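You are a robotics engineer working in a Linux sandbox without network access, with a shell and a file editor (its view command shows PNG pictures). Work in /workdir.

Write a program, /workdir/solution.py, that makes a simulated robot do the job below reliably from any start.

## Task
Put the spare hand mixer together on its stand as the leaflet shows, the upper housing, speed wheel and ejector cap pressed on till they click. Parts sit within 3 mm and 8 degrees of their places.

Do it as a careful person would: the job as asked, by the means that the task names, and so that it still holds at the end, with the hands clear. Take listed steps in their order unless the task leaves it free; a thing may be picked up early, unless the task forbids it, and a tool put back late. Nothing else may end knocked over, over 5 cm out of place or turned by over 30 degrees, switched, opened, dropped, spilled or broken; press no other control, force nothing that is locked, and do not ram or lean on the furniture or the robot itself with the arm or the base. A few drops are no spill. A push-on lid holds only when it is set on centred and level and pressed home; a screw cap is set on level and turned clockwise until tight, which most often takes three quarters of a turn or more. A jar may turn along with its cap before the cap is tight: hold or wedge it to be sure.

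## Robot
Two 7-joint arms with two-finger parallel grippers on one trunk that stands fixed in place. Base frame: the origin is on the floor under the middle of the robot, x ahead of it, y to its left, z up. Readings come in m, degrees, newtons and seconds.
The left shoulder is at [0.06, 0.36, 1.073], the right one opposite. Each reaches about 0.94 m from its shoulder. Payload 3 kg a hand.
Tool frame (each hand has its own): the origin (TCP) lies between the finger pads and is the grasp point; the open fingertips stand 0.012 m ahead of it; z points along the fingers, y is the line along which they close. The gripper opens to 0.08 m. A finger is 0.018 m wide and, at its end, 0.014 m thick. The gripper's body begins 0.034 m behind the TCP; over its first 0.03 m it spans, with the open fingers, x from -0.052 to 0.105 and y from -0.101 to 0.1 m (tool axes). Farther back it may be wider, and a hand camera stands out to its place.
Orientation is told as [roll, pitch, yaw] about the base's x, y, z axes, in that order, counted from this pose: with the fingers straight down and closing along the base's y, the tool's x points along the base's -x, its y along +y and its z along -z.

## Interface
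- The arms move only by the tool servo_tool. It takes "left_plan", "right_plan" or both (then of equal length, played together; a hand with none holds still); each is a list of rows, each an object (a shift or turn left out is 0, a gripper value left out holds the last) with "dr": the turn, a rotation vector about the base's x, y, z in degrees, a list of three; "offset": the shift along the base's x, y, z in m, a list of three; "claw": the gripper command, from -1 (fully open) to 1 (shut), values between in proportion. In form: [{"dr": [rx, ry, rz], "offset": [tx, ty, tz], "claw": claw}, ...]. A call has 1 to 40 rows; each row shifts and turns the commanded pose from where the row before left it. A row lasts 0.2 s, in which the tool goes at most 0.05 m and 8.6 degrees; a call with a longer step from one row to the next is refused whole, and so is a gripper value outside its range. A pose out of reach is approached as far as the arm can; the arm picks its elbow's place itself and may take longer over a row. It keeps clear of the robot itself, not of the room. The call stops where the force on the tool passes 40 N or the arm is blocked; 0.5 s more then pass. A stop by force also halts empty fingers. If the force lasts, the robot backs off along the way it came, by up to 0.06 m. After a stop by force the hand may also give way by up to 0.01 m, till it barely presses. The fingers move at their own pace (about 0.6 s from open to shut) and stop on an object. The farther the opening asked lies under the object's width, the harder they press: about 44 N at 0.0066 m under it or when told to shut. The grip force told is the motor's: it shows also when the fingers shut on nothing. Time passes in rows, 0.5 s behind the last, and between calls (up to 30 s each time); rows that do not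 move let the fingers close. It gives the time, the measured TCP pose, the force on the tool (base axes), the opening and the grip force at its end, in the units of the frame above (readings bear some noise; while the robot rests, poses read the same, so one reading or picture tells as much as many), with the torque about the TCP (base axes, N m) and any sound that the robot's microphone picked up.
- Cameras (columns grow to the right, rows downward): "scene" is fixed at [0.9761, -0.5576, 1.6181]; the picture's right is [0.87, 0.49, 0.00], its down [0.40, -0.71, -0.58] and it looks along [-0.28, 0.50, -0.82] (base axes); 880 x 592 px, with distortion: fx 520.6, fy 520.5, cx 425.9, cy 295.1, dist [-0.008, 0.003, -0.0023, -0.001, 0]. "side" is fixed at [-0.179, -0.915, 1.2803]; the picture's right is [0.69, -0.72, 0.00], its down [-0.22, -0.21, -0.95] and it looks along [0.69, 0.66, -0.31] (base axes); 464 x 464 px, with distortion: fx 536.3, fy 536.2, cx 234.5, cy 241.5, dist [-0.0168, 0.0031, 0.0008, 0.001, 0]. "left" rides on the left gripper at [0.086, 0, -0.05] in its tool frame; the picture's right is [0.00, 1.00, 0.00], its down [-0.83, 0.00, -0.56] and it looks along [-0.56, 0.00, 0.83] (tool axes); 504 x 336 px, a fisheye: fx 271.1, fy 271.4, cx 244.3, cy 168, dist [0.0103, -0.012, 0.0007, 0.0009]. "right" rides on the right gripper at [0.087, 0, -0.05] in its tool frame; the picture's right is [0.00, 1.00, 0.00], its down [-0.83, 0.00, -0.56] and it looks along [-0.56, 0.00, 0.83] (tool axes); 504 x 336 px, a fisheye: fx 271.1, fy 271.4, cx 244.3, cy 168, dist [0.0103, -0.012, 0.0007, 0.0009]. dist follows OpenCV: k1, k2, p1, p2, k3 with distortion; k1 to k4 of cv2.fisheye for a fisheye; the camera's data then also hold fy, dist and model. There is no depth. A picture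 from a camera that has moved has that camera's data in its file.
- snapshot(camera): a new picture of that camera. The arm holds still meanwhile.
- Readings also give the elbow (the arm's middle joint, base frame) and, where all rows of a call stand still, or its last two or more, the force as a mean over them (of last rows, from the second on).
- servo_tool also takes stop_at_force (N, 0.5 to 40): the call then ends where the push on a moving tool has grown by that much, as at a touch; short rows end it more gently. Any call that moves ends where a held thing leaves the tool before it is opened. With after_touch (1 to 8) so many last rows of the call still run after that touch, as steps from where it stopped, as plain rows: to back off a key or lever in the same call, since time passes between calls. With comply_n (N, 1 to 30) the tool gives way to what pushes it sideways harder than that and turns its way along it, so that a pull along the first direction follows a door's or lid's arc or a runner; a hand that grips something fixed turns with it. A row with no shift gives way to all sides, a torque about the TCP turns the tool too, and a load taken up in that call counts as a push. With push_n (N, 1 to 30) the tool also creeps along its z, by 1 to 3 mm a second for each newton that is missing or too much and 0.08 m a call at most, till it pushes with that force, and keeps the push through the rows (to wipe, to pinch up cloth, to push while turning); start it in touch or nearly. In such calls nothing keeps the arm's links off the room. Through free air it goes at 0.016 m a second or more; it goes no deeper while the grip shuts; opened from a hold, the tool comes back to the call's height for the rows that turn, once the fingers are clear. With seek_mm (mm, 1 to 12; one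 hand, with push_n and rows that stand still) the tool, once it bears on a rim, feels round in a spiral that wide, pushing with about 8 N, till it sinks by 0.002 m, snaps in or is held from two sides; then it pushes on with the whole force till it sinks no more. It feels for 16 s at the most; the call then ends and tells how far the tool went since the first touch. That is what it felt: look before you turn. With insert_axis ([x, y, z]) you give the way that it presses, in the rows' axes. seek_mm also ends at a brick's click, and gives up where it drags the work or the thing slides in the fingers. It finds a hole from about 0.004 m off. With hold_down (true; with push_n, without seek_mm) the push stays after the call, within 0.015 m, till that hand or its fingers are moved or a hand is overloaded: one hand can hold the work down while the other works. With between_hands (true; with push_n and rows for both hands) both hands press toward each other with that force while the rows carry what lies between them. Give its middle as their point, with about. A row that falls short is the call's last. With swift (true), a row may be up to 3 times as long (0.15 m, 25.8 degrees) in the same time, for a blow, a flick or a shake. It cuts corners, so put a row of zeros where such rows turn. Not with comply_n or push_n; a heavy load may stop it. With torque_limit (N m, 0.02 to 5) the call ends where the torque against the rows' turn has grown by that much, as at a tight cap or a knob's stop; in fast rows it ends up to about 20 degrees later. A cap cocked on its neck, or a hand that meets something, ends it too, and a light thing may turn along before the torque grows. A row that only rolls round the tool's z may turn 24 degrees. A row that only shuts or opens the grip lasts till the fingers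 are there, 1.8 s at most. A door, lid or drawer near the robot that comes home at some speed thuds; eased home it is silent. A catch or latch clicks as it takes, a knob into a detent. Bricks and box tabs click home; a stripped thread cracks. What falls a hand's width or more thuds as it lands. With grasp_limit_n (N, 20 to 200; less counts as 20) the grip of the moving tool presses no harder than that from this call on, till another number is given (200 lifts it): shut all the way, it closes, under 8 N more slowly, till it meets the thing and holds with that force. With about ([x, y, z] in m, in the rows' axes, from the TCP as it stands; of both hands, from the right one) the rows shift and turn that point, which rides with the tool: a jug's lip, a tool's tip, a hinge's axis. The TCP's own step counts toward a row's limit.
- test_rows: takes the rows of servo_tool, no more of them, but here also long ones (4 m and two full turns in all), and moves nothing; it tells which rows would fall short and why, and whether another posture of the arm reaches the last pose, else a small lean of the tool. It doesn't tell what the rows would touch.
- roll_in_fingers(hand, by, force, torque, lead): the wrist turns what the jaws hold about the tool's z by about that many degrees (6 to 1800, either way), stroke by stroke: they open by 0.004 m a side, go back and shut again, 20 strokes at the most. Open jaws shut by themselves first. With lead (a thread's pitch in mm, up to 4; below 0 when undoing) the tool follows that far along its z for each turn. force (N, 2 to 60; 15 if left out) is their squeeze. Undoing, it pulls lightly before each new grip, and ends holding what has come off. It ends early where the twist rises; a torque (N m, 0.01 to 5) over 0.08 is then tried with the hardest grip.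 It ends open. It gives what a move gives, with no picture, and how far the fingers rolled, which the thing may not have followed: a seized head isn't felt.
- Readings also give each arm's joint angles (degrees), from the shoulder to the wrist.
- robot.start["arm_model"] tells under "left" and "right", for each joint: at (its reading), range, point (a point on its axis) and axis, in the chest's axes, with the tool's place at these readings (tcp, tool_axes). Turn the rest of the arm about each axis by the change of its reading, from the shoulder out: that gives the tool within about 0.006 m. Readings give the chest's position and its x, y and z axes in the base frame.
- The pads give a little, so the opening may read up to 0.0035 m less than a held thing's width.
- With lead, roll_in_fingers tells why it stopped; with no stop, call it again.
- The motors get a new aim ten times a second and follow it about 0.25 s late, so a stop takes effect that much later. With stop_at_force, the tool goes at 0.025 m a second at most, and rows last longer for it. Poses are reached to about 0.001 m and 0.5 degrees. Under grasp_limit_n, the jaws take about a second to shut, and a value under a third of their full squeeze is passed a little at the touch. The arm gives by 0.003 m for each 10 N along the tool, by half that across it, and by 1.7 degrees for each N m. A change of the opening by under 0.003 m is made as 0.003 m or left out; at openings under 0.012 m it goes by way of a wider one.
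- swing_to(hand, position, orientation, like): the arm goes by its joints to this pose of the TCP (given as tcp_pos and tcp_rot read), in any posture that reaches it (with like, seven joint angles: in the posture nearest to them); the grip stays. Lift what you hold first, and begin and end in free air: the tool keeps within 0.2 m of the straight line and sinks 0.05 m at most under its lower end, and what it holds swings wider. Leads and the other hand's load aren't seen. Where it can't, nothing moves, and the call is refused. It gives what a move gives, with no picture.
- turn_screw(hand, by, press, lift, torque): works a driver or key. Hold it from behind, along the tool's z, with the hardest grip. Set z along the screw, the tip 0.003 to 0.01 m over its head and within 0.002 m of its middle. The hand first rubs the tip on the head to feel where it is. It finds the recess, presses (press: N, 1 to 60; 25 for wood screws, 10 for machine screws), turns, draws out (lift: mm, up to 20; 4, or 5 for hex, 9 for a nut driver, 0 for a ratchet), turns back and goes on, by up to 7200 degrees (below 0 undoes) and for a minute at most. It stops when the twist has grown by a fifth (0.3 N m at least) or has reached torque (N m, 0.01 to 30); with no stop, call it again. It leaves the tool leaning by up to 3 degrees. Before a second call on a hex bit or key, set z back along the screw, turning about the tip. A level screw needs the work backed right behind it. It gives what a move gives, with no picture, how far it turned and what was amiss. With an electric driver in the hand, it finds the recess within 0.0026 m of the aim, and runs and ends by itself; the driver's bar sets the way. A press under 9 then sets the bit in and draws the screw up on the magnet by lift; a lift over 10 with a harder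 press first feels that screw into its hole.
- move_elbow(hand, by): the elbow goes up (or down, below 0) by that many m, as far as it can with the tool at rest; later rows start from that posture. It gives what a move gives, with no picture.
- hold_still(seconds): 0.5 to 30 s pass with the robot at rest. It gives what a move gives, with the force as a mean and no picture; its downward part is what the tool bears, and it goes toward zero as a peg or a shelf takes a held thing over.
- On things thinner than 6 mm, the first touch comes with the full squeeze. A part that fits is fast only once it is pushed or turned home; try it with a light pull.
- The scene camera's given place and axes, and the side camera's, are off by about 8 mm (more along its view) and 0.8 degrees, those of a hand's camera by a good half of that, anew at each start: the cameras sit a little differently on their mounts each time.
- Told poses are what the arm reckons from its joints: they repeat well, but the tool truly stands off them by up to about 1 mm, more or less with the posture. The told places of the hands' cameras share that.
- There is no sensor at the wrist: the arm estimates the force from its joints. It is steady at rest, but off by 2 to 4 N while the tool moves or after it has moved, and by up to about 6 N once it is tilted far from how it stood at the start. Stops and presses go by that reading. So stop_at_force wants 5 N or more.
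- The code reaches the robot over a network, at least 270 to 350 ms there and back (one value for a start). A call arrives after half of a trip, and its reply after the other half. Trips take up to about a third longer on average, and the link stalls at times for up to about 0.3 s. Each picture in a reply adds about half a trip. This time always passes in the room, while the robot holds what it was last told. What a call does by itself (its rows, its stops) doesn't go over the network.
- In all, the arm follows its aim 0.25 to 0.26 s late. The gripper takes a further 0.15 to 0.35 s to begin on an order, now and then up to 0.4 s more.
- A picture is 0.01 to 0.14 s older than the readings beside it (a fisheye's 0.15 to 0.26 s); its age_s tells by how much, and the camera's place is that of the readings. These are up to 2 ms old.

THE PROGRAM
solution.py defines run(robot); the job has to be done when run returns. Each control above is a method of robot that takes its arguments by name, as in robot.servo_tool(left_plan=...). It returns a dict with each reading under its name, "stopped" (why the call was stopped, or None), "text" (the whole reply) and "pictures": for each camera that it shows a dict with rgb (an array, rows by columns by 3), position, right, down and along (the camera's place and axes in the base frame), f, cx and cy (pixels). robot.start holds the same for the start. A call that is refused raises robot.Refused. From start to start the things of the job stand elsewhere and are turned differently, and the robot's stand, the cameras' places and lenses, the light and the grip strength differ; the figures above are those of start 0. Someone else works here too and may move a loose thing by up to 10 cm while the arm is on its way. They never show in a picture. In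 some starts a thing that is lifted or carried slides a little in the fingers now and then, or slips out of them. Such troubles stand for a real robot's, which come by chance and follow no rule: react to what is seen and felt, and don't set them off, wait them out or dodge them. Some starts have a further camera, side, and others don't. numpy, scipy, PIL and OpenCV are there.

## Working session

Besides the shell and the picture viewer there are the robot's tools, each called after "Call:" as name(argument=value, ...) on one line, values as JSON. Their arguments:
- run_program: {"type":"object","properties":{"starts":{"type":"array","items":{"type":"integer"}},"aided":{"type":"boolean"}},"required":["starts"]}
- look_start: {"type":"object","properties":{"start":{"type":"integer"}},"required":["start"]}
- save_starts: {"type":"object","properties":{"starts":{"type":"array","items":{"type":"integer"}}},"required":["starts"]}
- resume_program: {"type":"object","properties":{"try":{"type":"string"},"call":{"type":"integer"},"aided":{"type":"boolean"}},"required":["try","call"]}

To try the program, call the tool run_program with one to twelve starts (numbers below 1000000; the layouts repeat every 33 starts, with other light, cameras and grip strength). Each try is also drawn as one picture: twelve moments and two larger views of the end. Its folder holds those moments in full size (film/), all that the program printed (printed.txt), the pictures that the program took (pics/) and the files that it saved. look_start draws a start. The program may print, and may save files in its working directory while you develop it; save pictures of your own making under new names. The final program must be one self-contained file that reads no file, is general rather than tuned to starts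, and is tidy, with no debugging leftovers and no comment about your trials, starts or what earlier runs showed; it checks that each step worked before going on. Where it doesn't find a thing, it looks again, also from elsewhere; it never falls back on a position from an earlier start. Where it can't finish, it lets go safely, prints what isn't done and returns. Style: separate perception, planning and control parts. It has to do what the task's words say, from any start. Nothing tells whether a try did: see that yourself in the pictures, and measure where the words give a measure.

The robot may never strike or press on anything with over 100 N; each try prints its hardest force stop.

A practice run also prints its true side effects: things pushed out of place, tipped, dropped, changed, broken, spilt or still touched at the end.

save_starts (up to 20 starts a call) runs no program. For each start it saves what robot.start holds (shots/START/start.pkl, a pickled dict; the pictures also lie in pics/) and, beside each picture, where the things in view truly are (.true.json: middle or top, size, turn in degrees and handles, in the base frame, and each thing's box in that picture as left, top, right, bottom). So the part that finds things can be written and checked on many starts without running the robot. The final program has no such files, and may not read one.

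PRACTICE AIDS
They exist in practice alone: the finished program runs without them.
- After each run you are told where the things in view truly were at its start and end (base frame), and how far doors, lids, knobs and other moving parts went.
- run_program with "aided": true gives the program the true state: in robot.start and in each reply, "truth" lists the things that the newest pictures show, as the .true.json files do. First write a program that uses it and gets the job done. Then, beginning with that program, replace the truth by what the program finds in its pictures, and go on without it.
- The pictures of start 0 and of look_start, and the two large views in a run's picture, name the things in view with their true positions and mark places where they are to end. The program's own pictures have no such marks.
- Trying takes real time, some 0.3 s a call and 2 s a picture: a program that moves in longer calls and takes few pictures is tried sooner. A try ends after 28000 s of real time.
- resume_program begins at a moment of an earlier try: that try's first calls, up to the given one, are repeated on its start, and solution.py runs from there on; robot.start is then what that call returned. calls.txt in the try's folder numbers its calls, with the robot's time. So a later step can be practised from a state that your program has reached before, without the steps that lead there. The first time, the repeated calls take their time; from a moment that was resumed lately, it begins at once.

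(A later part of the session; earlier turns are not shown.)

```bash
cd /workdir && cat src/h_plan.py
```

```text
# ======================================================================================
# Planning
# ======================================================================================


class Step(NamedTuple):
    """One part's place in the assembly."""
    kind: Kind
    parent: Kind
    place: tuple            # of its origin on the parent
    entry: float            # the height over the seat at which it meets its pocket, pin or lip
    fall: float = 0.0       # how far over the seat it may be let go, where the fingers cannot follow it
    clicks: bool = False

    @property
    def seat(self):
        return shift(*self.place)

    def holds(self, pose):
        """Tells whether a pose on the parent is this seat, as nearly as a picture can show."""
        far, angle = self.kind.offset(pose, self.seat)
        if self.kind is BEATER:
            return distance(pose, self.seat) < 5 and lean(pose) < 6
        return far < 3.2 and angle < max(5, 200 / self.kind.shape.radius)


STEPS = [
    Step(LOWER, STAND, (-16, 0, 20), 8.0),
    Step(MOTOR, LOWER, (0, 0, 4), 10.7, fall=7),
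    Step(WHEEL, LOWER, (-50, 17.5, 6), 10.8, fall=6),
    Step(WHEEL, LOWER, (-50, -17.5, 6), 10.8, fall=6),
    Step(BRUSH, LOWER, (33.5, 19.5, 4), 10.7, fall=7),
    Step(BRUSH, LOWER, (33.5, -19.5, 4), 10.7, fall=7),
    Step(SWITCH, LOWER, (74, 0, 4), 11.6, fall=7),
    Step(YOKE, LOWER, (-50, 0, 38), 11.6),
    Step(SPRING, YOKE, (0, 0, 8.5), 15.5),
    Step(UPPER, LOWER, (0, 0, 27.6), 6.2, clicks=True),
    Step(CAP, UPPER, (-56, 0, 94), 8.7, clicks=True),
    Step(DIAL, UPPER, (-20, 0, 94), 7.8, clicks=True),
    Step(BEATER, STAND, (102, 28, 20), 25.6),
    Step(BEATER, STAND, (102, -28, 20), 25.6),
]

# What a grasp is good for: to set the part in, to pass it to the other hand, to put it down in a
# better way, or just to get it away from where it is.
TO_SEAT, TO_PASS, TO_MOVE, TO_FREE = "seat", "pass", "move", "free"


class Grasp(NamedTuple):
    pose: np.ndarray        # of the tool, in the part's frame
    width: float
    cost: float
    use: str = TO_SEAT
    spare: float = 15.0     # how much wider the fingers are on their way to it

    @property
    def approach_opening(self):
        return min(80.0, self.width + self.spare)

    @property
    def release_opening(self):
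        return min(80.0, self.width + 8)


def pinches(points, yaws, width, tilts=(0, -8, 8, -15, 15, -22, 22, -30, 30), cost=0.0, use=TO_SEAT, depth=0.0):
    """Grasps of a width at these points, so deep on the pads; the first point and tilt are liked best."""
    return [Grasp(pointing(*point, yaw, tilt) @ shift(z=-depth), width,
                  cost + 0.2 * (point != points[0]) + (tilt - tilts[0]) ** 2 / 500, use)
            for point in points for yaw in yaws for tilt in tilts]


STEM_YAWS = (0, -10, 10, -20, 20)
GRASPS = {
    LOWER: pinches([(-5, -38, 30), (-20, -38, 30), (-5, 38, 30), (-20, 38, 30)], (0, 180), 6.5),
    MOTOR: pinches([(0, 0, 38)], (0, 180), 44),
    WHEEL: pinches([(0, 0, 35.5)], (0,), 13),
    BRUSH: pinches([(0, 0, 38.5), (-2.5, 0, 38.5), (2.5, 0, 38.5)], (0,), 14)
    + pinches([(0, 0, 38.5)], (90,), 12, cost=0.5),
    SWITCH: pinches([(0, 0, 36), (-2.5, 0, 36), (2.5, 0, 36)], (0,), 26) + pinches([(0, 0, 36)], (90,), 12, cost=0.5),
    YOKE: pinches([(0, 0, 14.5), (0, 0, 16)], (90,), 18),
    SPRING: pinches([(0, 0, 17)], (0,), 13),
    UPPER: pinches([(5, 0, 86), (-10, 0, 86), (25, 0, 86)], (180,), 26) + pinches([(5, 0, 86)], (0,), 26, cost=2),
    CAP: pinches([(0, 0, 15), (0, 0, 16.5)], (0,), 17.8),
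    DIAL: pinches([(0, 0, 14.5), (0, 0, 16)], (0,), 21),
    BEATER: pinches([(0, 0, 112)], (0,), 45, (50, 42, 58, 70, 80, 90), use=TO_PASS)
    + pinches([(0, 0, 108)], (45,), 33, (70, 58, 80, 90), cost=6, use=TO_PASS, depth=13)
    + pinches([(0, 0, 50)], STEM_YAWS, 6, (-90, -85))
    + pinches([(0, 0, 50), (0, 0, 58)], STEM_YAWS, 6, (-90, -85), cost=3, depth=5),
}

# Where each part can be pinched, however it lies: points between two faces, the line's yaw and the width.
PINCH_SITES = {
    LOWER: [([(x, y, 26) for x in (-5, -25, 20) for y in (-38, 38)], 0, 6.5)],
    MOTOR: [([(0, 0, 20), (0, 0, 30)], 0, 44), ([(0, -14, 5), (0, 14, 5)], 90, 26)],
    WHEEL: [([(0, 0, 27)], 0, 13), ([(0, 0, 16)], 0, 28.8), ([(0, 0, 38), (0, 0, 4)], 0, 8)],
    BRUSH: [([(0, 0, z) for z in (26, 18, 31, 8)], yaw, width) for yaw, width in ((0, 14), (90, 12))],
    SWITCH: [([(0, 0, z) for z in (24, 17, 29, 8)], yaw, width) for yaw, width in ((0, 26), (90, 12))],
    YOKE: [([(0, y, 4) for y in (0, -12, 12, -23, 23)], 90, 18), ([(0, 0, 4), (-5, 0, 4), (5, 0, 4)], 0, 56),
           ([(0, 0, 18)], 0, 6.9)],
    SPRING: [([(0, 0, 8), (0, 0, 11), (0, 0, 5)], 0, 13)],
    UPPER: [([(5, 0, 82), (-25, 0, 82), (30, 0, 82)], 0, 26), ([(-56.75, 0, 60), (56, 0, 60)], 90, 25.5)],
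    CAP: [([(0, 0, 7.5), (0, 0, 10)], 0, 17.8)],
    DIAL: [([(0, 0, 6), (0, 0, 8)], 0, 21)],
    BEATER: [*(([(0, 0, 60), (0, 0, 42)], yaw, 6) for yaw in range(0, 90, 15)), ([(0, 0, 106)], 0, 45.6),
             *(([(side, side, 106)], 45, 33) for side in (-10.6, 10.6))],
}

# How far off upright a part may be let go without toppling.
STEADY = {WHEEL: 2, BRUSH: 8, SWITCH: 8, SPRING: 24, LOWER: 8, UPPER: 20, MOTOR: 20, YOKE: 24, CAP: 27, DIAL: 33}

ON_PADS = [(x, z, (x * x + z * z) / 25) for x, z in ((0, 2), (0, 6), (-5, 7), (5, 7), (-6.5, 8.3), (6.5, 8.3))]
REGRASP_COST = 25.0


def square_grasps(part):
    """Pinches from all round, on all of the pads, that serve to put the part down in a better way."""
    grasps, spun = [], np.array([part.placed() @ spin for spin in part.kind.spins])
    for points, yaw, width in PINCH_SITES[part.kind]:
        for point, side, tilt in product(points, (0, 180) if part.kind.period == 360 else (0,), range(0, 360, 8)):
            pose = pointing(*point, yaw + side, tilt)
            if np.any((spun @ pose)[:, 2, 2] < -0.5):
                grasps += [Grasp(pose @ shift(-x, 0, -z), width, 0.5 * (point != points[0]) + cost, TO_MOVE)
                           for x, z, cost in ON_PADS]
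    return grasps


def skew_grasps(part):
    """Pinches that do not lie square on the part, to get it out of a corner or from the end of the reach."""
    kind, grasps, back = part.kind, [], inverse(part.placed())
    for yaw, tilt, roll in product(range(0, 360, 15), (0, -15, 15, -30, 30), (0, -10, 10, -20, 20)):
        hand = back @ pointing(0, 0, 0, yaw, tilt) @ turn(x=roll)
        for points, line, width in PINCH_SITES[kind]:
            across = max(abs(hand[:3, 1] @ (spin @ turn(z=line))[:3, 1]) for spin in kind.spins)
            skew = np.degrees(np.arccos(min(across, 1)))
            for point, (x, z, cost) in product(points if skew < 42 else (), ON_PADS[1:4]):
                hand[:3, 3] = point
                pose = hand @ shift(-x, 0, -z)
                cloud = apply(inverse(pose), kind.shape.cloud)
                between = cloud[(np.abs(cloud[:, 0]) < 9) & (np.abs(cloud[:, 2] - 3) < 9) & (np.abs(cloud[:, 1]) < width + 8), 1]
                if len(between) and abs(between.max() + between.min()) < 6 and np.ptp(between) < 70:
                    grasps.append(Grasp(pose, max(width, np.ptp(between)), cost + 4 + skew / 2, TO_FREE))
    return grasps


def hand_boxes(opening, width=None):
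    """The low and high corners of boxes round the hand; with a width, the fingers' way to it is included."""
    inner, outer = (opening if width is None else width) / 2, opening / 2
    finger = np.array([[[-9, inner, -6], [9, outer + 14, 12.5]], [[-9.5, inner + 8, -15], [9.5, outer + 19, -6]],
                       [[-10, inner + 9, -25], [10, outer + 23, -15]], [[-11, inner + 11, -34], [11, outer + 27, -25]]])
    body = [[[-32, -102, -110], [32, 102, -34]], [[-53, -30, -90], [-32, 30, -44]], [[32, -25, -100], [96, 25, -48]],
            [[96, -25, -100], [106, 25, -56]], [[-50, -50, -260], [50, 50, -110]]]
    return np.concatenate([finger, np.sort(finger * [1, -1, 1], axis=1), body])


def load_box(kind, pose):
    """A box round a part that has this pose in the hand."""
    points = apply(pose, kind.shape.cloud)
    return np.array([[points.min(axis=0), points.max(axis=0)]])


def hand_body(tool, opening):
    """A hand as an obstacle for the other."""
    shape = Shape(2.5)
    for low, high in hand_boxes(opening):
        shape.box(*(high - low)[:2], low[2], high[2], shift(*(high + low)[:2] / 2))
    return Body(Kind("hand", shape, []), tool)


def gap(tool, boxes, body, horizon=20.0):
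    """The distance from the boxes to the body, up to the horizon; below 0 where they cut into it."""
    shape, local, least = body.kind.shape, inverse(tool) @ body.placed(), horizon
    middle = apply(local, shape.middle)
    near = np.linalg.norm(middle - np.clip(middle, boxes[:, 0], boxes[:, 1]), axis=1) < shape.radius + horizon
    points = local[:3, :3] @ shape.cloud.T + local[:3, 3:] if near.any() else None
    for low, high in boxes[near]:
        close = points[:, (points[2] > low[2] - least - 20) & (points[2] < high[2] + max(least, 0))]
        outside = np.maximum(low[:, None] - close, close - high[:, None])
        distances = np.linalg.norm(np.maximum(outside, 0), axis=0) + np.minimum(outside.max(axis=0), 0)
        least = distances.min(initial=least)
    return least


def lowest(tool, boxes):
    """The height of each box's lowest corner."""
    return tool[2, 3] + (boxes * tool[2, :3]).min(axis=1).sum(axis=1)


def too_low(tool, boxes, level):
    """How far the hand has to rise for its fingers, and with more room its body, to be clear of the level."""
    heights = lowest(tool, boxes) - level
    return max(0.8 - heights.min(), 6 - heights[8:].min())


def crowding(tool, boxes, bodies, room):
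    """The cost of having less than so much room round the boxes; infinite where they would touch."""
    cost = 0.0
    for body in bodies:
        free = gap(tool, boxes, body, room)
        if free < 0.3:
            return np.inf
        cost += 4 * (1 - free / room) ** 2
    return cost


def next_probe(probes):
    """Where a hole most likely is, from rows of x, y and the height at which the part stopped there."""
    probes = np.array(probes)
    grid = np.mgrid[-6:6.1:0.5, -6:6.1:0.5].reshape(2, -1).T
    far = np.linalg.norm(grid[:, None] - probes[:, :2], axis=2)
    misfits = []
    for chamfer in (0.0, 3.0):
        rim = probes[:, 2] - np.minimum(far, chamfer)
        misfits.append(2 * np.log1p((rim - np.median(rim, axis=1, keepdims=True)) ** 2 / 0.2).sum(axis=1))
    cost = np.minimum(*misfits) + np.sum(grid ** 2, axis=1) / 4
    return grid[np.argmin(np.where(far.min(axis=1) > 1.2, cost, np.inf))]


class Linkage:
    """An arm's joints, to tell in what posture and how easily it reaches a pose."""

    EASY = np.array([0.0, 35, 0, 95, 0, 50, -45])
    STRAIGHT_ELBOW = 36.0

    def __init__(self, model, chest):
        self.at, self.limits = np.array(model["at"], float), np.array(model["range"], float)
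        self.limits[3, 0] = self.STRAIGHT_ELBOW
        self.points, self.axes = apply(chest, 1000 * np.array(model["point"])), unit(model["axis"]) @ chest[:3, :3].T
        self.tool = shift(*apply(chest, 1000 * np.array(model["tcp"])))
        self.tool[:3, :3] = Rotation.from_matrix(chest[:3, :3] @ np.transpose(model["tool_axes"])).as_matrix()

    def forward(self, joints):
        """The tool's poses, and the joints' points and axes, for rows of joint angles."""
        poses, points, axes = np.tile(np.eye(4), (len(joints), 1, 1)), [], []
        for point, axis, change in zip(self.points, self.axes, (joints - self.at).T):
            points.append(poses[:, :3, :3] @ point + poses[:, :3, 3])
            axes.append(poses[:, :3, :3] @ axis)
            poses[:, :3, :3] = poses[:, :3, :3] @ Rotation.from_rotvec(np.outer(change, axis), degrees=True).as_matrix()
            poses[:, :3, 3] = points[-1] - poses[:, :3, :3] @ point
        return poses @ self.tool, np.stack(points, axis=1), np.stack(axes, axis=1)

    def solve(self, goals):
        """Joint angles for these poses, and a cost of the strain in each that is infinite out of reach."""
        goals = np.array(goals)
        joints = np.tile(self.EASY, (len(goals), 1))
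        joints[:, 0] = np.degrees(np.arctan2(*(goals[:, :2, 3] - self.points[0, :2]).T[::-1]))
        twist = self.forward(joints)[0][:, :3, :3].transpose(0, 2, 1) @ goals[:, :3, :3]
        joints[:, 6] += np.degrees(np.arctan2(twist[:, 1, 0] - twist[:, 0, 1], twist[:, 0, 0] + twist[:, 1, 1]))
        for _ in range(30):
            poses, points, axes = self.forward(joints)
            twist = Rotation.from_matrix(goals[:, :3, :3] @ poses[:, :3, :3].transpose(0, 2, 1)).as_rotvec()
            error = np.c_[goals[:, :3, 3] - poses[:, :3, 3], 200 * twist]
            slopes = np.concatenate([np.cross(axes, poses[:, None, :3, 3] - points), 200 * axes], axis=2)
            normal = slopes.transpose(0, 2, 1) @ slopes + 200 * np.eye(6)
            step = np.degrees(slopes @ np.linalg.solve(normal, error[..., None]))[..., 0]
            joints += step * np.minimum(1, 15 / np.abs(step).max(axis=1, keepdims=True).clip(1e-9))
            joints[:, :6] = np.clip(joints[:, :6], *self.limits[:6].T)
        joints[:, 6] = wrap(joints[:, 6] - self.limits[6].mean()) + self.limits[6].mean()
        margins = np.minimum(joints - self.limits[:, 0], self.limits[:, 1] - joints)
        strain = 10 * np.sum(np.maximum(0, 1 - margins / [35, 25, 35, 35, 35, 40, 60]) ** 2, axis=1)
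        reached = (np.linalg.norm(error, axis=1) < 1) & np.all(margins > [10, 8, 10, 10, 10, 10, 20], axis=1)
        return joints, np.where(reached, strain, np.inf)


class Choice(NamedTuple):
    """A tool pose at which to take or to leave a part."""
    cost: float
    tool: np.ndarray = None
    grasp: Grasp = None
    fall: float = 0.0

    def dearer(self, cost):
        return self._replace(cost=self.cost + cost)


def cheapest(choices, appraise, slack=0.0, most=np.inf):
    """The best of the choices after an appraisal that can only add to their costs.

    The search ends when nothing better by the slack is left, or when the most choices have passed.
    """
    passed = [Choice(np.inf)]
    for choice in sorted(choices, key=lambda c: c.cost):
        if choice.cost + slack >= passed[0].cost or len(passed) > most:
            break
        choice = appraise(choice)
        if choice.cost < np.inf:
            passed = sorted([*passed, choice], key=lambda c: c.cost)
    return passed[0]


def stances(kind, grasp):
    """The ways to put a part down with this grasp, at the origin of a bare table; upright ones cost least."""
    def lowered(pose, cost):
        tool = shift(*-apply(pose, kind.shape.middle)[:2], -np.min(kind.shape.cloud @ pose[2, :3])) @ pose @ grasp.pose
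        fall = max(0.0, too_low(tool, boxes, 0) + 0.5)
        return Choice(cost + fall + 4 * (1 + tool[2, 2]), shift(z=fall) @ tool, grasp, fall)

    line, boxes, choices = unit(grasp.pose[:3, 1] * [1, 1, 0]), hand_boxes(grasp.release_opening), []
    for rest in {sign * rest for rest in kind.rests for sign in (-1, 1)}:
        steady = 15 if rest else STEADY[kind]
        for share in np.linspace(-1, 1, 7):
            choice = lowered(turn(*line * (rest + share * steady)), abs(rest) / 4 + 4 * share ** 2)
            if choice.tool[2, 2] < -0.5 and choice.fall <= min(steady / 3, 5):
                choices.append(choice)
    anyhow = FINGERS_DOWN @ inverse(grasp.pose)
    anyhow[:3, 3] = 0
    return sorted([*choices, lowered(anyhow, 40)], key=lambda choice: choice.cost)


class Planner:
    """Chooses grasps, postures and ways for one arm."""

    HOVER = 45.0    # how far behind a grasp the hand stops to look

    def __init__(self, bench, linkage):
        self.bench, self.linkage = bench, linkage

    def others(self, *parts):
        return [body for body in self.bench.bodies if body not in parts and not body.held]

    def reachable(self, choices):
        """The choices that the arm reaches with its hand and wrist clear, the strain added to their costs."""
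        level = self.bench.level
        choices = [choice for choice in choices if choice.tool[2, 2] < 0.15
                   and too_low(choice.tool, hand_boxes(choice.grasp.width if choice.grasp else 30), level) < 0]
        if not choices:
            return []
        joints, strains = self.linkage.solve([choice.tool for choice in choices])
        wrists = self.linkage.forward(joints)[1][:, 5]
        room = np.minimum(KDTree(self.bench.cloud()[::4]).query(wrists, distance_upper_bound=100)[0],
                          wrists[:, 2] - level)
        return [choice.dearer(strain) for choice, strain, free in zip(choices, strains, room)
                if strain < np.inf and free > 70]

    def appraise_taking(self, part, choice):
        """Adds the cost of the crowding, with the fingers as far open as there is room for."""
        def crowded(option):
            opening, width = option.grasp.approach_opening, option.grasp.width
            boxes, others = hand_boxes(opening, width), self.others(part)
            if (too_low(option.tool, boxes, self.bench.level) > 0 or gap(option.tool, hand_boxes(opening), part, 1) < 0
                    or option.grasp.use in (TO_MOVE, TO_FREE) and gap(option.tool, hand_boxes(width + 4), part, 1) < 0):
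                return Choice(np.inf)
            cost = crowding(option.tool, boxes, others, 12)
            if cost < np.inf:
                cost += crowding(option.tool @ shift(z=-self.HOVER), boxes, others, 6)
            return option.dearer(cost)

        return cheapest([choice, choice._replace(grasp=choice.grasp._replace(spare=8.0)).dearer(5)], crowded)

    def take(self, part, grasps, sequel):
        """The best tool pose to take the part; sequel tells the cost of going on with a grasp."""
        def appraise(choice):
            cost = sequel(choice.grasp)
            return self.appraise_taking(part, choice.dearer(cost)) if cost < np.inf else Choice(np.inf)

        choices, spun = [], [part.placed() @ spin for spin in part.kind.spins]
        for grasp in grasps:
            for tool in (pose @ grasp.pose for pose in spun[:1 if grasp.use == TO_FREE else None]):
                if grasp.use in (TO_SEAT, TO_PASS):
                    choices.append(Choice(grasp.cost, tool, grasp))
                elif tool[2, 2] < -0.5 and abs(tool[2, 1]) < 0.6:
                    choices.append(Choice(REGRASP_COST + grasp.cost + 4 * (1 + tool[2, 2]) + 8 * abs(tool[2, 1]), tool, grasp))
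        return cheapest(self.reachable(choices), appraise, 0.5)

    def leavings(self, step, grasps):
        """The tool poses at which the arm can set the step's part in with these grasps."""
        spun = [self.bench.goal(step) @ spin for spin in step.kind.spins]
        return self.reachable(Choice(0.0, pose @ grasp.pose, grasp) for grasp in grasps for pose in spun)

    def leave(self, step, leavings):
        """The best of the leavings, each at the best height to let go."""
        others = self.others(*self.bench.loose(step.kind))

        def crowded(choice):
            boxes = hand_boxes(choice.grasp.release_opening, choice.grasp.width)
            return choice.dearer(crowding(shift(z=choice.fall) @ choice.tool, boxes, others, 4))

        falls = np.linspace(0, step.fall, int(np.ceil(step.fall / 1.5)) + 1)
        return cheapest([choice._replace(fall=fall).dearer(0.5 * fall) for choice in leavings for fall in falls], crowded)

    def sequel(self, step):
        """A function that tells what it costs to go on with the step once a grasp is made."""
        leavings, known = self.leavings(step, [grasp for grasp in GRASPS[step.kind] if grasp.use == TO_SEAT]), {}

        def appraise(grasp):
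            if grasp.use in (TO_MOVE, TO_FREE):
                return stances(step.kind, grasp)[0].cost
            if grasp.use == TO_PASS:
                return np.inf if leavings else 0.0
            return self.leave(step, [choice for choice in leavings if choice.grasp is grasp]).cost

        def cost(grasp):
            key = grasp.use, grasp.pose.tobytes()
            if key not in known:
                known[key] = appraise(grasp)
            return known[key]

        return cost

    def put_down(self, part, grasp, near, outlook):
        """The best tool pose to put a held part on the table; outlook tells what it costs to take it up from there."""
        grasp, level = grasp._replace(pose=inverse(part.pose)), self.bench.level
        spots = np.mgrid[WORK_AREA[0, 0] + 75:790:25, WORK_AREA[0, 1] + 150:WORK_AREA[1, 1] - 130:25].reshape(2, -1).T
        room = KDTree(self.bench.cloud()[::4, :2]).query(spots)[0]
        costs = np.linalg.norm(spots - near[:2], axis=1) / 80 + np.abs(spots[:, 0] - 660) / 40 + 400 / (room + 1)
        places = []
        for index in np.argsort(costs):
            if len(places) < 12 and all(np.linalg.norm(spots[index] - spots[other]) > 60 for other in places):
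                places.append(index)
        ways = [way.dearer(6 * rank) for rank, way in enumerate(stances(part.kind, grasp)[:3])]
        choices = [way._replace(tool=shift(*spots[index], level) @ turn(z=yaw) @ way.tool).dearer(costs[index])
                   for index in places for yaw in range(0, 360, 30) for way in ways]
        boxes = np.concatenate([hand_boxes(grasp.release_opening, grasp.width), load_box(part.kind, part.pose)])

        def appraise(choice):
            ghost = Body(part.kind, choice.tool @ part.pose)
            if apply(ghost.pose, part.kind.shape.cloud)[:, 0].min() < WORK_AREA[0, 0] + 25:
                return Choice(np.inf)
            cost = sum(crowding(choice.tool @ shift(z=-back), boxes, self.others(), 25) for back in (0, self.HOVER))
            return choice.dearer(cost + min(outlook(ghost), 100)) if cost < np.inf else Choice(np.inf)

        return cheapest(self.reachable(choices), appraise, 12, 16)

    def viewpoint(self, target, far, avoid=()):
        """A tool pose from which the camera looks down on the target past the fingers, from about so far."""
        choices = []
        for factor, yaw, tilt in product((1, 1.25, 1.6), range(-90, 91, 30), (0, -15, 15)):
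            tool = pointing(*target, yaw, tilt) @ shift(0.5 * factor * far - 86, 0, 50 - 0.866 * factor * far)
            if all(angle_between(tool[:3, 0], other[:3, 0]) > 45 for other in avoid):
                choices.append(Choice(4 * (factor - 1) + abs(yaw) / 60 + abs(tilt) / 30, tool))
        choices = [choice for choice in choices if too_low(choice.tool, hand_boxes(30), self.bench.level + 55) < 0]
        return cheapest(self.reachable(choices),
                        lambda choice: choice.dearer(3 * crowding(choice.tool, hand_boxes(30), self.others(), 25))).tool

    def route(self, joints, start, goal, boxes, floor):
        """Poses from start to goal: up, across as low as is clear and over the floor, and down."""
        aim = self.linkage.solve([goal])[0][0]
        count = int(max(distance(start, goal) / 20, np.abs(aim - joints).max() / 4)) + 3
        shares = (1 - np.cos(np.linspace(0, np.pi, count))) / 2
        across = self.linkage.forward(joints + np.outer(shares, aim - joints))[0]
        first, last = (np.r_[0, 0, 0, difference(*pair)[3:]] for pair in ((start, across[0]), (goal, across[-1])))
        across = np.array([nudged(pose, first + share * (last - first)) for pose, share in zip(across, shares)])
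        bodies = self.others()
        for height in np.arange(min(start[2, 3], goal[2, 3]), self.bench.level + 330, 12):
            ends = [np.r_[pose[:2, 3], max(pose[2, 3], height)] for pose in (start, goal)]
            across[:, :3, 3] = ends[0] + np.outer(shares, ends[1] - ends[0])
            if (all(lowest(pose, boxes).min() > floor for pose in across)
                    and all(gap(pose, boxes, body, 15) >= 15 for pose in across for body in bodies)):
                break
        return [across[0], *across, across[-1], goal]


class Strategy:
    """Chooses which hand takes a part and how, with a view to the step that it is for."""

    def __init__(self, bench, planners, step):
        self.bench, self.planners = bench, planners
        self.sequels = {hand: planner.sequel(step) for hand, planner in planners.items()}

    def taking(self, part, tiers=3):
        """The hand and its choice: a grasp that serves the step if there is a good one, else a makeshift."""
        options = []
        for source, good_enough in ((lambda part: GRASPS[part.kind], 30), (square_grasps, 75), (skew_grasps, 0))[:tiers]:
            grasps = source(part)
            options += [(hand, planner.take(part, grasps, self.sequels[hand])) for hand, planner in self.planners.items()]
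            best = min(options, key=lambda option: option[1].cost)
            if best[1].cost < good_enough:
                break
        return best

    def outlook(self, ghost):
        """What it costs, over what it must, to take up a part that is let go in this pose and comes to rest."""
        kind = ghost.kind
        rest = min(kind.rests, key=lambda rest: abs(rest - lean(ghost.pose)))
        pose = turn(*unit(np.cross(UP, ghost.pose[:3, 2])) * (rest - lean(ghost.pose))) @ ghost.pose
        pose[:3, 3] = ghost.pose[:3, 3]
        cost = self.taking(Body(kind, kind.laid(pose, self.bench.level)), 2 if rest else 1)[1].cost
        return cost - REGRASP_COST - 5 if cost > REGRASP_COST + 5 and rest else cost
```

```bash
cd /workdir && cat src/i_control.py exp/tail.py dev.py
```

```text
# ======================================================================================
# Control
# ======================================================================================


class Setback(Exception):
    """Something did not go as planned; the step is taken up again from what is seen."""


class Failure(Exception):
    """The job cannot go on."""


class Link:
    """The robot's latest readings, and the calls that renew them."""

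    def __init__(self, robot):
        self.robot, self.reading = robot, robot.start
        self.clicked = False    # whether a catch has been heard since this was last cleared

    def call(self, control, **arguments):
        try:
            self.reading = getattr(self.robot, control)(**arguments)
        except self.robot.Refused as refusal:
            raise Setback(f"a move was refused: {refusal}") from refusal
        heard = self.reading["text"].partition("heard:")[2].partition("\n")[0]
        self.clicked |= "snap" in heard or "click" in heard
        return self.reading["stopped"]

    def tool(self, hand):
        pose = shift(*1000 * np.array(self.reading[hand + "_tcp_pos"]))
        pose[:3, :3] = Rotation.from_euler("xyz", self.reading[hand + "_tcp_rot"], degrees=True).as_matrix()
        return pose @ FINGERS_DOWN

    @property
    def tools(self):
        return {hand: self.tool(hand) for hand in ("left", "right")}


class Arm:
    """Moves one hand, and takes pictures with its camera."""

    TOUCH = 7.0     # N
    STILL = {"offset": [0.0, 0.0, 0.0]}

    def __init__(self, link, hand, bench):
        self.link, self.hand, self.bench = link, hand, bench
        start = link.robot.start
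        chest = shift(*1000 * np.array(start["chest position"]))
        chest[:3, :3] = np.transpose(start["chest axes"])
        self.planner = Planner(bench, Linkage(start["arm_model"][hand], chest))
        self.camera = Camera(start["pictures"][hand], hand, self.pose)
        self.rest = pointing(430, 430 if hand == "left" else -430, bench.level + 280)
        self.load = self.grasp = None

    @property
    def pose(self):
        return self.link.tool(self.hand)

    @property
    def opening(self):
        return 1000 * self.link.reading[self.hand + "_gripper_width"]

    @property
    def joints(self):
        return np.array(self.link.reading[self.hand + "_joint angles"])

    def look(self):
        picture = self.link.robot.snapshot(camera=self.hand)["pictures"][self.hand]
        return View(picture, self.camera, self.link.tools, self.opening)

    def servo(self, rows, **options):
        stopped = self.link.call("servo_tool", **{self.hand + "_plan": rows}, **options)
        self.check_load("left the tool" in (stopped or ""))
        return stopped

    def check_load(self, gone=False):
        """Raises a setback if the part is out of the fingers, or hangs in them in another way than before."""
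        if self.load and (gone or self.opening < self.grasp.width - max(3.5, 0.3 * self.grasp.width)):
            name = self.load.kind.name
            self.link.call("servo_tool", **{self.hand + "_plan": [{"claw": 1.0}, self.STILL, self.STILL]})
            if self.opening < 2:
                self.bench.lose(self.load, self.link.tools)
                self.load = None
            self.grasp = self.grasp._replace(width=self.opening, use=TO_FREE)
            raise Setback(f"the {name} has slipped in the fingers" if self.load else f"the {name} has slipped out")

    def follow(self, poses, pace=40.0, opening=None, rest=0, **options):
        """Moves through the poses by at most pace mm a row, from where the tool is; tells why it stopped."""
        rows = []
        for start, end in zip([self.pose, *poses], poses):
            step = difference(end, start)
            count = int(max(np.linalg.norm(step[:3]) / pace, np.linalg.norm(step[3:]) / 7.5)) + 1
            rows += [{"offset": list(step[:3] / count / 1000), "dr": list(step[3:] / count)} for _ in range(count)]
        rows += [self.STILL] * rest
        if opening is not None:
            rows[0]["claw"] = 1 - opening / 40
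        for first in range(0, len(rows), 40):
            stopped = self.servo(rows[first:first + 40], **options)
            if stopped:
                return stopped
        return None

    def set_opening(self, opening):
        self.servo([{"claw": 1 - opening / 40}])

    def travel(self, goal, opening=None):
        """Goes to a pose in free air, over whatever stands in between, and comes to rest."""
        boxes = hand_boxes(max(self.opening, opening or 0))
        if self.load:
            boxes = np.concatenate([boxes, load_box(self.load.kind, self.load.pose)])
        for _ in range(2):
            if np.linalg.norm(difference(goal, self.pose)[[0, 1, 3, 4, 5]]) < 15:
                poses = [goal]
            else:
                far = np.linalg.norm((goal - self.pose)[:2, 3]) > 80 and not self.load
                poses = self.planner.route(self.joints, self.pose, goal, boxes, self.bench.level + (115 if far else 20))
            stopped = self.follow(poses, 35, opening, rest=3)
            if stopped:
                raise Setback(f"the {self.hand} arm was stopped on its way: {stopped}")
            if np.linalg.norm(difference(goal, self.pose)) < 4:
                return
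        raise Setback(f"the {self.hand} hand did not get to where it was sent")

    def settle(self, goal, pace=10.0):
        """Goes straight to a pose close by, to within the arm's fineness."""
        for _ in range(3):
            if self.follow([goal], pace, rest=2):
                raise Setback(f"the {self.hand} hand met something")
            if np.linalg.norm(difference(goal, self.pose)) < 0.8:
                break

    def feel(self, goal, pace=2.0, expected=np.inf):
        """Goes slowly toward a pose until it touches, and tells how far it has left to go.

        The force reading is rough, so a touch that comes sooner than expected has to come twice.
        """
        way, short = unit(goal[:3, 3] - self.pose[:3, 3]), np.inf
        for _ in range(3):
            self.follow([shift(*way * (way @ (goal - self.pose)[:3, 3])) @ self.pose], pace, rest=1,
                        stop_at_force=self.TOUCH)
            before, short = short, way @ (goal - self.pose)[:3, 3]
            if short < expected or short > before - 1.5:
                break
            self.follow([shift(*-3 * way) @ self.pose], rest=1)
        return short

    def lift(self, height, pace=12.0):
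        if self.follow([shift(z=height) @ self.pose], pace, rest=3):
            raise Setback(f"the {self.hand} hand was held back")

    def back_away(self, way=45.0):
        self.follow([self.pose @ shift(z=-way)], 12, rest=3)

    def press(self, force):
        """Pushes straight down with this force for a moment."""
        self.servo([self.STILL] * 12, push_n=force, insert_axis=[0, 0, -1])
        self.servo([self.STILL] * 2)

    def take(self, part, grasp, target):
        """Goes in along the fingers and shuts them on the part, which they centre and square."""
        self.settle(target @ shift(z=-22))
        short = self.feel(target, 4, 2.5)
        trace("at part", short, difference(self.pose, target))  # DEV
        if short > 2.5:
            self.back_away()
            raise Setback(f"the fingers met something over the {part.kind.name}")
        self.set_opening(0)
        found, (less, more) = self.opening, {TO_MOVE: (5, 4), TO_FREE: (80, 6)}.get(grasp.use, (3.3, 2))
        if not max(2, grasp.width - less) < found < grasp.width + more:
            self.set_opening(grasp.approach_opening)
            self.back_away()
            raise Setback(f"the fingers shut to {found:.1f} mm on the {part.kind.name}, not {grasp.width:.1f} mm")
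        actual = inverse(self.pose) @ part.placed(self.link.tools)
        ideal = min((inverse(spin @ grasp.pose) for spin in part.kind.spins[:1 if grasp.use == TO_FREE else None]),
                    key=lambda pose: np.linalg.norm(difference(pose, actual)))
        offset = difference(actual @ inverse(ideal), np.eye(4)) * [1, 0, 1, 0, 1, 0]
        part.pose, part.carrier, part.height = nudged(np.eye(4), offset) @ inverse(grasp.pose), self.hand, None
        self.load, self.grasp = part, grasp._replace(width=found)
        trace("gripped", found, grasp.width, offset)  # DEV

    def release(self):
        """Lets go, and backs away along the fingers."""
        part, self.load = self.load, None
        part.pose, part.carrier = part.placed(self.link.tools), None
        self.set_opening(self.grasp.release_opening)
        self.back_away()

    def park(self):
        if distance(self.pose, self.rest) > 20:
            self.travel(self.rest)


# ---- development only ----
import pickle,builtins
TRACE=open('trace.txt','w')
def print(*a,flush=True):
    builtins.print(*a,file=TRACE,flush=True)
    if str(a[0]).startswith(('Not ','Done','Stopped','While','Traceback')): builtins.print(*a)
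np.set_printoptions(suppress=True,precision=1,linewidth=220)
KIND={'mixer stand':STAND,'drying board':BOARD,'lower mixer housing':LOWER,'upper mixer housing':UPPER,'mixer motor':MOTOR,'worm wheel':WHEEL,'brush holder':BRUSH,'speed switch':SWITCH,'ejector yoke':YOKE,'ejector spring':SPRING,'ejector cap':CAP,'speed wheel':DIAL,'spare beater':BEATER}
class Spy:
    now=None
    def __init__(s,robot):
        s.robot=robot;s.start=robot.start;s.Refused=robot.Refused;s.n=0;s.truth={};s.last=robot.start;s.f=open('log.pkl','wb');s.note('start',{},robot.start);Spy.now=s
    def note(s,name,k,r):
        pickle.dump((name,k,dict(r)),s.f);s.f.flush()
        new={}
        for t in r.get('truth') or []: new.setdefault(t['name'],[]).append(t)
        s.truth.update(new)
        if 'left_tcp_pos' in r: s.last=r
        if name!='start':
            t=r['text']
            if r.get('stopped') and 'as was asked' not in r['stopped']: print(f'    [{s.n}] STOP',r['stopped'][:160])
            for l in t.split('\n'):
                if l.startswith('heard') or 'out of reach' in l or 'short' in l: print(f'    [{s.n}]',l[:160])
    job=None;plan=None
    def drop(s,k):
        if not OPT.get('drop') or not s.job: return
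        if s.plan is None:
            s.rng=np.random.default_rng(int(abs(s.start['left_tcp_pos'][0])*1e5)+OPT.get('seed',0));s.calls={}
            s.plan={i:(0 if s.rng.random()<.2 else 1+(i>11)*int(s.rng.random()<.4)*4,s.rng.random()) for i in range(14) if (i in OPT['drop'] if isinstance(OPT['drop'],list) else s.rng.random()<OPT['drop'])}
        left=s.job.steps_left()
        for h,a in s.job.arms.items():
            rows=k.get(h+'_plan')
            if rows and a.load and left and len(k)==1 and any(any(r.get('offset',[0])) for r in rows):
                i=STEPS.index(left[0]);c=s.calls[i]=s.calls.get(i,-1)+1
                if i in s.plan and c>=s.plan[i][0]:
                    moving=[j for j,r in enumerate(rows) if any(r.get('offset',[0]))];j=moving[int(s.plan.pop(i)[1]*len(moving))]
                    rows=[dict(r) for r in rows[:min(j+3,40)]];rows[j]['claw']=1-min(80,a.opening+7)/40;k[h+'_plan']=rows
                    print('    TEST DROP',a.load.kind.name,'call',c,'row',j,'of',len(moving));return True
    def __getattr__(s,name):
        def call(**k):
            fake=s.drop(k) if name=='servo_tool' else None
            r=getattr(s.robot,name)(**k);s.n+=1
            if fake: r=dict(r);r['stopped']='(test) the held thing left the tool'
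            s.note(name,k,r);return r
        return call
def trace(*a):
    out=[];spy=Spy.now
    for x in a:
        if isinstance(x,Body):
            L=Link.__new__(Link);L.reading=spy.last;T=L.tools;c=x.centre(T);P=x.placed(T)
            ts=[t for n,l in spy.truth.items() if KIND.get(n) is x.kind for t in l]
            if ts:
                t=min(ts,key=lambda t:np.linalg.norm(1000*np.array(t['centre'])-c))
                out.append(f"err{(c-1000*np.array(t['centre']))} yaw{wrap(heading(P)-t['yaw'],x.kind.period) if x.kind.period else 0:.0f} lean{lean(P):.0f}/{t.get('tilt')}")
            else: out.append(f'at{c} yaw{heading(P):.0f} lean{lean(P):.0f}')
        elif isinstance(x,(float,np.floating)): out.append(f'{x:.2f}')
        elif isinstance(x,list) and x and isinstance(x[0],(float,np.floating)): out.append(str([round(float(v),2) for v in x]))
        else: out.append(str(x))
    print(f'[{spy.n}]',*out,flush=True)
_run=run
def restore(job,st):
    K={k.name:k for k in globals().values() if isinstance(k,Kind)}
    B=[Body(K[n],p) for n,p,*_ in st['bodies']]
    for b,(n,p,c,h,*x) in zip(B,st['bodies']): b.carrier=B[c] if isinstance(c,int) else c;b.height=h;b.strayed=bool(x and x[0])
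    job.bench.bodies[:]=B;job.bench.level=st['level'];job.seated={STEPS[j]:B[i] for j,i in (st['seated'].items() if 'seated' in st else enumerate(st['done']))}
    job.bench.missing=[Body(K[n],p) for n,p in st.get('missing',[])]
    for a,d in zip(job.arms.values(),st['arms']):
        a.camera.told,a.camera.pose,a.camera.table_tint=d['told'],d['pose'],d['tint'];a.load=None if d['load'] is None else B[d['load']];a.grasp=d['grasp'] and Grasp(*d['grasp'])
def run(robot):
    import os,re
    m=re.search(r'start(\d+)',os.getcwd());OPT.update(OPT.get('plans',{}).get(int(m[1]) if m else getattr(robot,'number',None),{}))
    if OPT.get('only'): OPT['skip']=[i for i in range(14) if i not in OPT['only']]
    Job.ROUNDS=OPT.get('rounds',Job.ROUNDS)
    if OPT.get('skip'):
        Job.steps_left=lambda job:[s for i,s in enumerate(STEPS) if s not in job.seated and i not in OPT['skip']]
    spy=Spy(robot);init=Job.__init__
    def hook(job,*a): init(job,*a);spy.job=job
    Job.__init__=hook
    if OPT.get('resume'):
        st=pickle.load(open(f'/workdir/states/{OPT["resume"]}.pkl','rb'));spy.start=st['start'];spy.last=st['reading']
        def survey(job): restore(job,st);job.link.reading=st['reading']
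        Job.survey=survey
    if OPT.get('until'):
        adv=Job.advance
        def advance(job,step):
            if STEPS.index(step)>=OPT['until']: raise Failure('test ends')
            adv(job,step)
        Job.advance=advance
    try: _run(spy)
    except Exception:
        import traceback;print(traceback.format_exc())
"""development helpers"""
import glob,types,sys,pickle,json,cv2,time,numpy as np
from tools_v import *
np.set_printoptions(suppress=True,precision=2,linewidth=200)
def source(): return ''.join(open(f).read() for f in sorted(glob.glob('/workdir/src/*.py')))
open('/tmp/SRC.py','w').write(source())
exec(compile(source(),'/tmp/SRC.py','exec'),globals())
KIND={'mixer stand':STAND,'drying board':BOARD,'lower mixer housing':LOWER,'upper mixer housing':UPPER,'mixer motor':MOTOR,'worm wheel':WHEEL,'brush holder':BRUSH,'speed switch':SWITCH,'ejector yoke':YOKE,'ejector spring':SPRING,'ejector cap':CAP,'speed wheel':DIAL,'spare beater':BEATER,'leaflet':LEAFLET}
def tpose(t): return shift(t['centre'][0]*1000,t['centre'][1]*1000,t['foot_top_z'][0]*1000)@turn(z=t['yaw'])@shift(3*(t['name']=='mixer motor'))
def tb(t): b=Body(KIND[t['name']],tpose(t));b.tilt=t.get('tilt',0);return b
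def tbs(T): return [tb(t) for t in T or [] if t['name'] in KIND]
def rd_pose(r,h):
    T=shift(*np.array(r[h+'_tcp_pos'])*1000);T[:3,:3]=Rotation.from_euler('xyz',r[h+'_tcp_rot'],degrees=True).as_matrix()@np.diag([-1,1,-1]);return T
def rd_tools(r): return {h:rd_pose(r,h) for h in('left','right')}
def start_view(s,h):
    S=load(s) if isinstance(s,int) else s;p=S['pictures'][h]
    if h in('scene','side'): return View(p,Camera(p),rd_tools(S))
    v=View(p,Camera(p,h,rd_pose(S,h)),rd_tools(S),80);v.learn_table();find_mount(v);return v
def run_views(run,s):
    C={h:start_view(s,h).camera for h in('left','right','scene')};V=[]
    for p in pics(run):
        h=p['cam'];v=View(p,C[h],rd_tools(p['read']),p['read'].get(h+'_gripper_width',0)*1000);v.truth=tbs(p['truth']);v.tag=p.get('tag');V.append(v)
    return V
def overlay(v,bodies,k=3,others=(),pad=12,flip=True):
    im=up(bright(v.smooth,0.8),k).copy();allp=[]
    for b in bodies:
        e=Edges(v,b,list(others)+list(bodies)).match(2);allp.append(e.pixels)
        for p,f,t in zip(e.pixels,e.found,e.trust):
            c=(0,255,0) if abs(f)<0.7 and t>.3 else (255,0,0) if t>.3 else (0,0,255)
            cv2.circle(im,tuple(np.round(((p+.5)*k-.5)*4).astype(int)),3 if k<2.5 else 4,c,-1,cv2.LINE_AA,2)
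    a=np.concatenate(allp) if allp else []
    if len(a) and pad is not None:
        lo=np.maximum(a.min(0)-pad,0)*k;hi=(a.max(0)+pad)*k
        im=im[int(lo[1]):int(hi[1]),int(lo[0]):int(hi[0])]
    return np.ascontiguousarray(im[::-1,::-1]) if flip and v.camera.carrier else im
def mosaic(ims,name,W=1600):
    rows=[[]];w=0
    for i in ims:
        if i.shape[1]>W: i=cv2.resize(i,None,fx=W/i.shape[1]-1e-3,fy=W/i.shape[1]-1e-3,interpolation=cv2.INTER_AREA)
        if w+i.shape[1]>W: rows.append([]);w=0
        rows[-1].append(i);w+=i.shape[1]
    out=[]
    for r in rows:
        if not r: continue
        h=max(i.shape[0] for i in r);a=np.zeros((h,W,3),np.uint8);x=0
        for i in r: a[:i.shape[0],x:x+i.shape[1]]=i;x+=i.shape[1]
        out.append(a)
    save(name,np.vstack(out))
def perr(b,T):
    c=[t for t in T if t.kind is b.kind]
    if not c: return np.full(3,np.nan)
    t=min(c,key=lambda t:distance(t.pose,b.pose));d=difference(b.pose,t.pose);return np.r_[d[:2],wrap(heading(b.pose)-heading(t.pose),b.kind.period) if b.kind.period else 0]
def restore(job,st):
    K={k.name:k for k in globals().values() if isinstance(k,Kind)}
    B=[Body(K[n],p) for n,p,*_ in st['bodies']]
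    for b,(n,p,c,h,*x) in zip(B,st['bodies']): b.carrier=B[c] if isinstance(c,int) else c;b.height=h;b.strayed=bool(x and x[0])
    job.bench.bodies[:]=B;job.bench.level=st['level'];job.seated={STEPS[j]:B[i] for j,i in (st['seated'].items() if 'seated' in st else enumerate(st['done']))}
    job.bench.missing=[Body(K[n],p) for n,p in st.get('missing',[])]
    for a,d in zip(job.arms.values(),st['arms']):
        a.camera.told,a.camera.pose,a.camera.table_tint=d['told'],d['pose'],d['tint'];a.load=None if d['load'] is None else B[d['load']];a.grasp=d['grasp'] and Grasp(*d['grasp'])
def trace(*a): pass
def state_job(name):
    import replay
    st=pickle.load(open(f'/workdir/states/{name}.pkl','rb'));run,n=name.rsplit('_',1);L=replay.log(run)
    job=Job(types.SimpleNamespace(start=st['start']));restore(job,st)
    job.link.reading=[r for _,_,r in L[:int(n)+1] if 'left_tcp_pos' in r][-1];job.L=L
    return job
def log_view(job,n):
    name,k,r=job.L[n];h=k['camera'];rd=[r for _,_,r in job.L[:n+1] if 'left_tcp_pos' in r][-1]
    arm=job.left if h=='left' else job.right
    v=View(r['pictures'][h],arm.camera,rd_tools(rd),1000*rd[h+'_gripper_width']);v.truth=r.get('truth');return v
```

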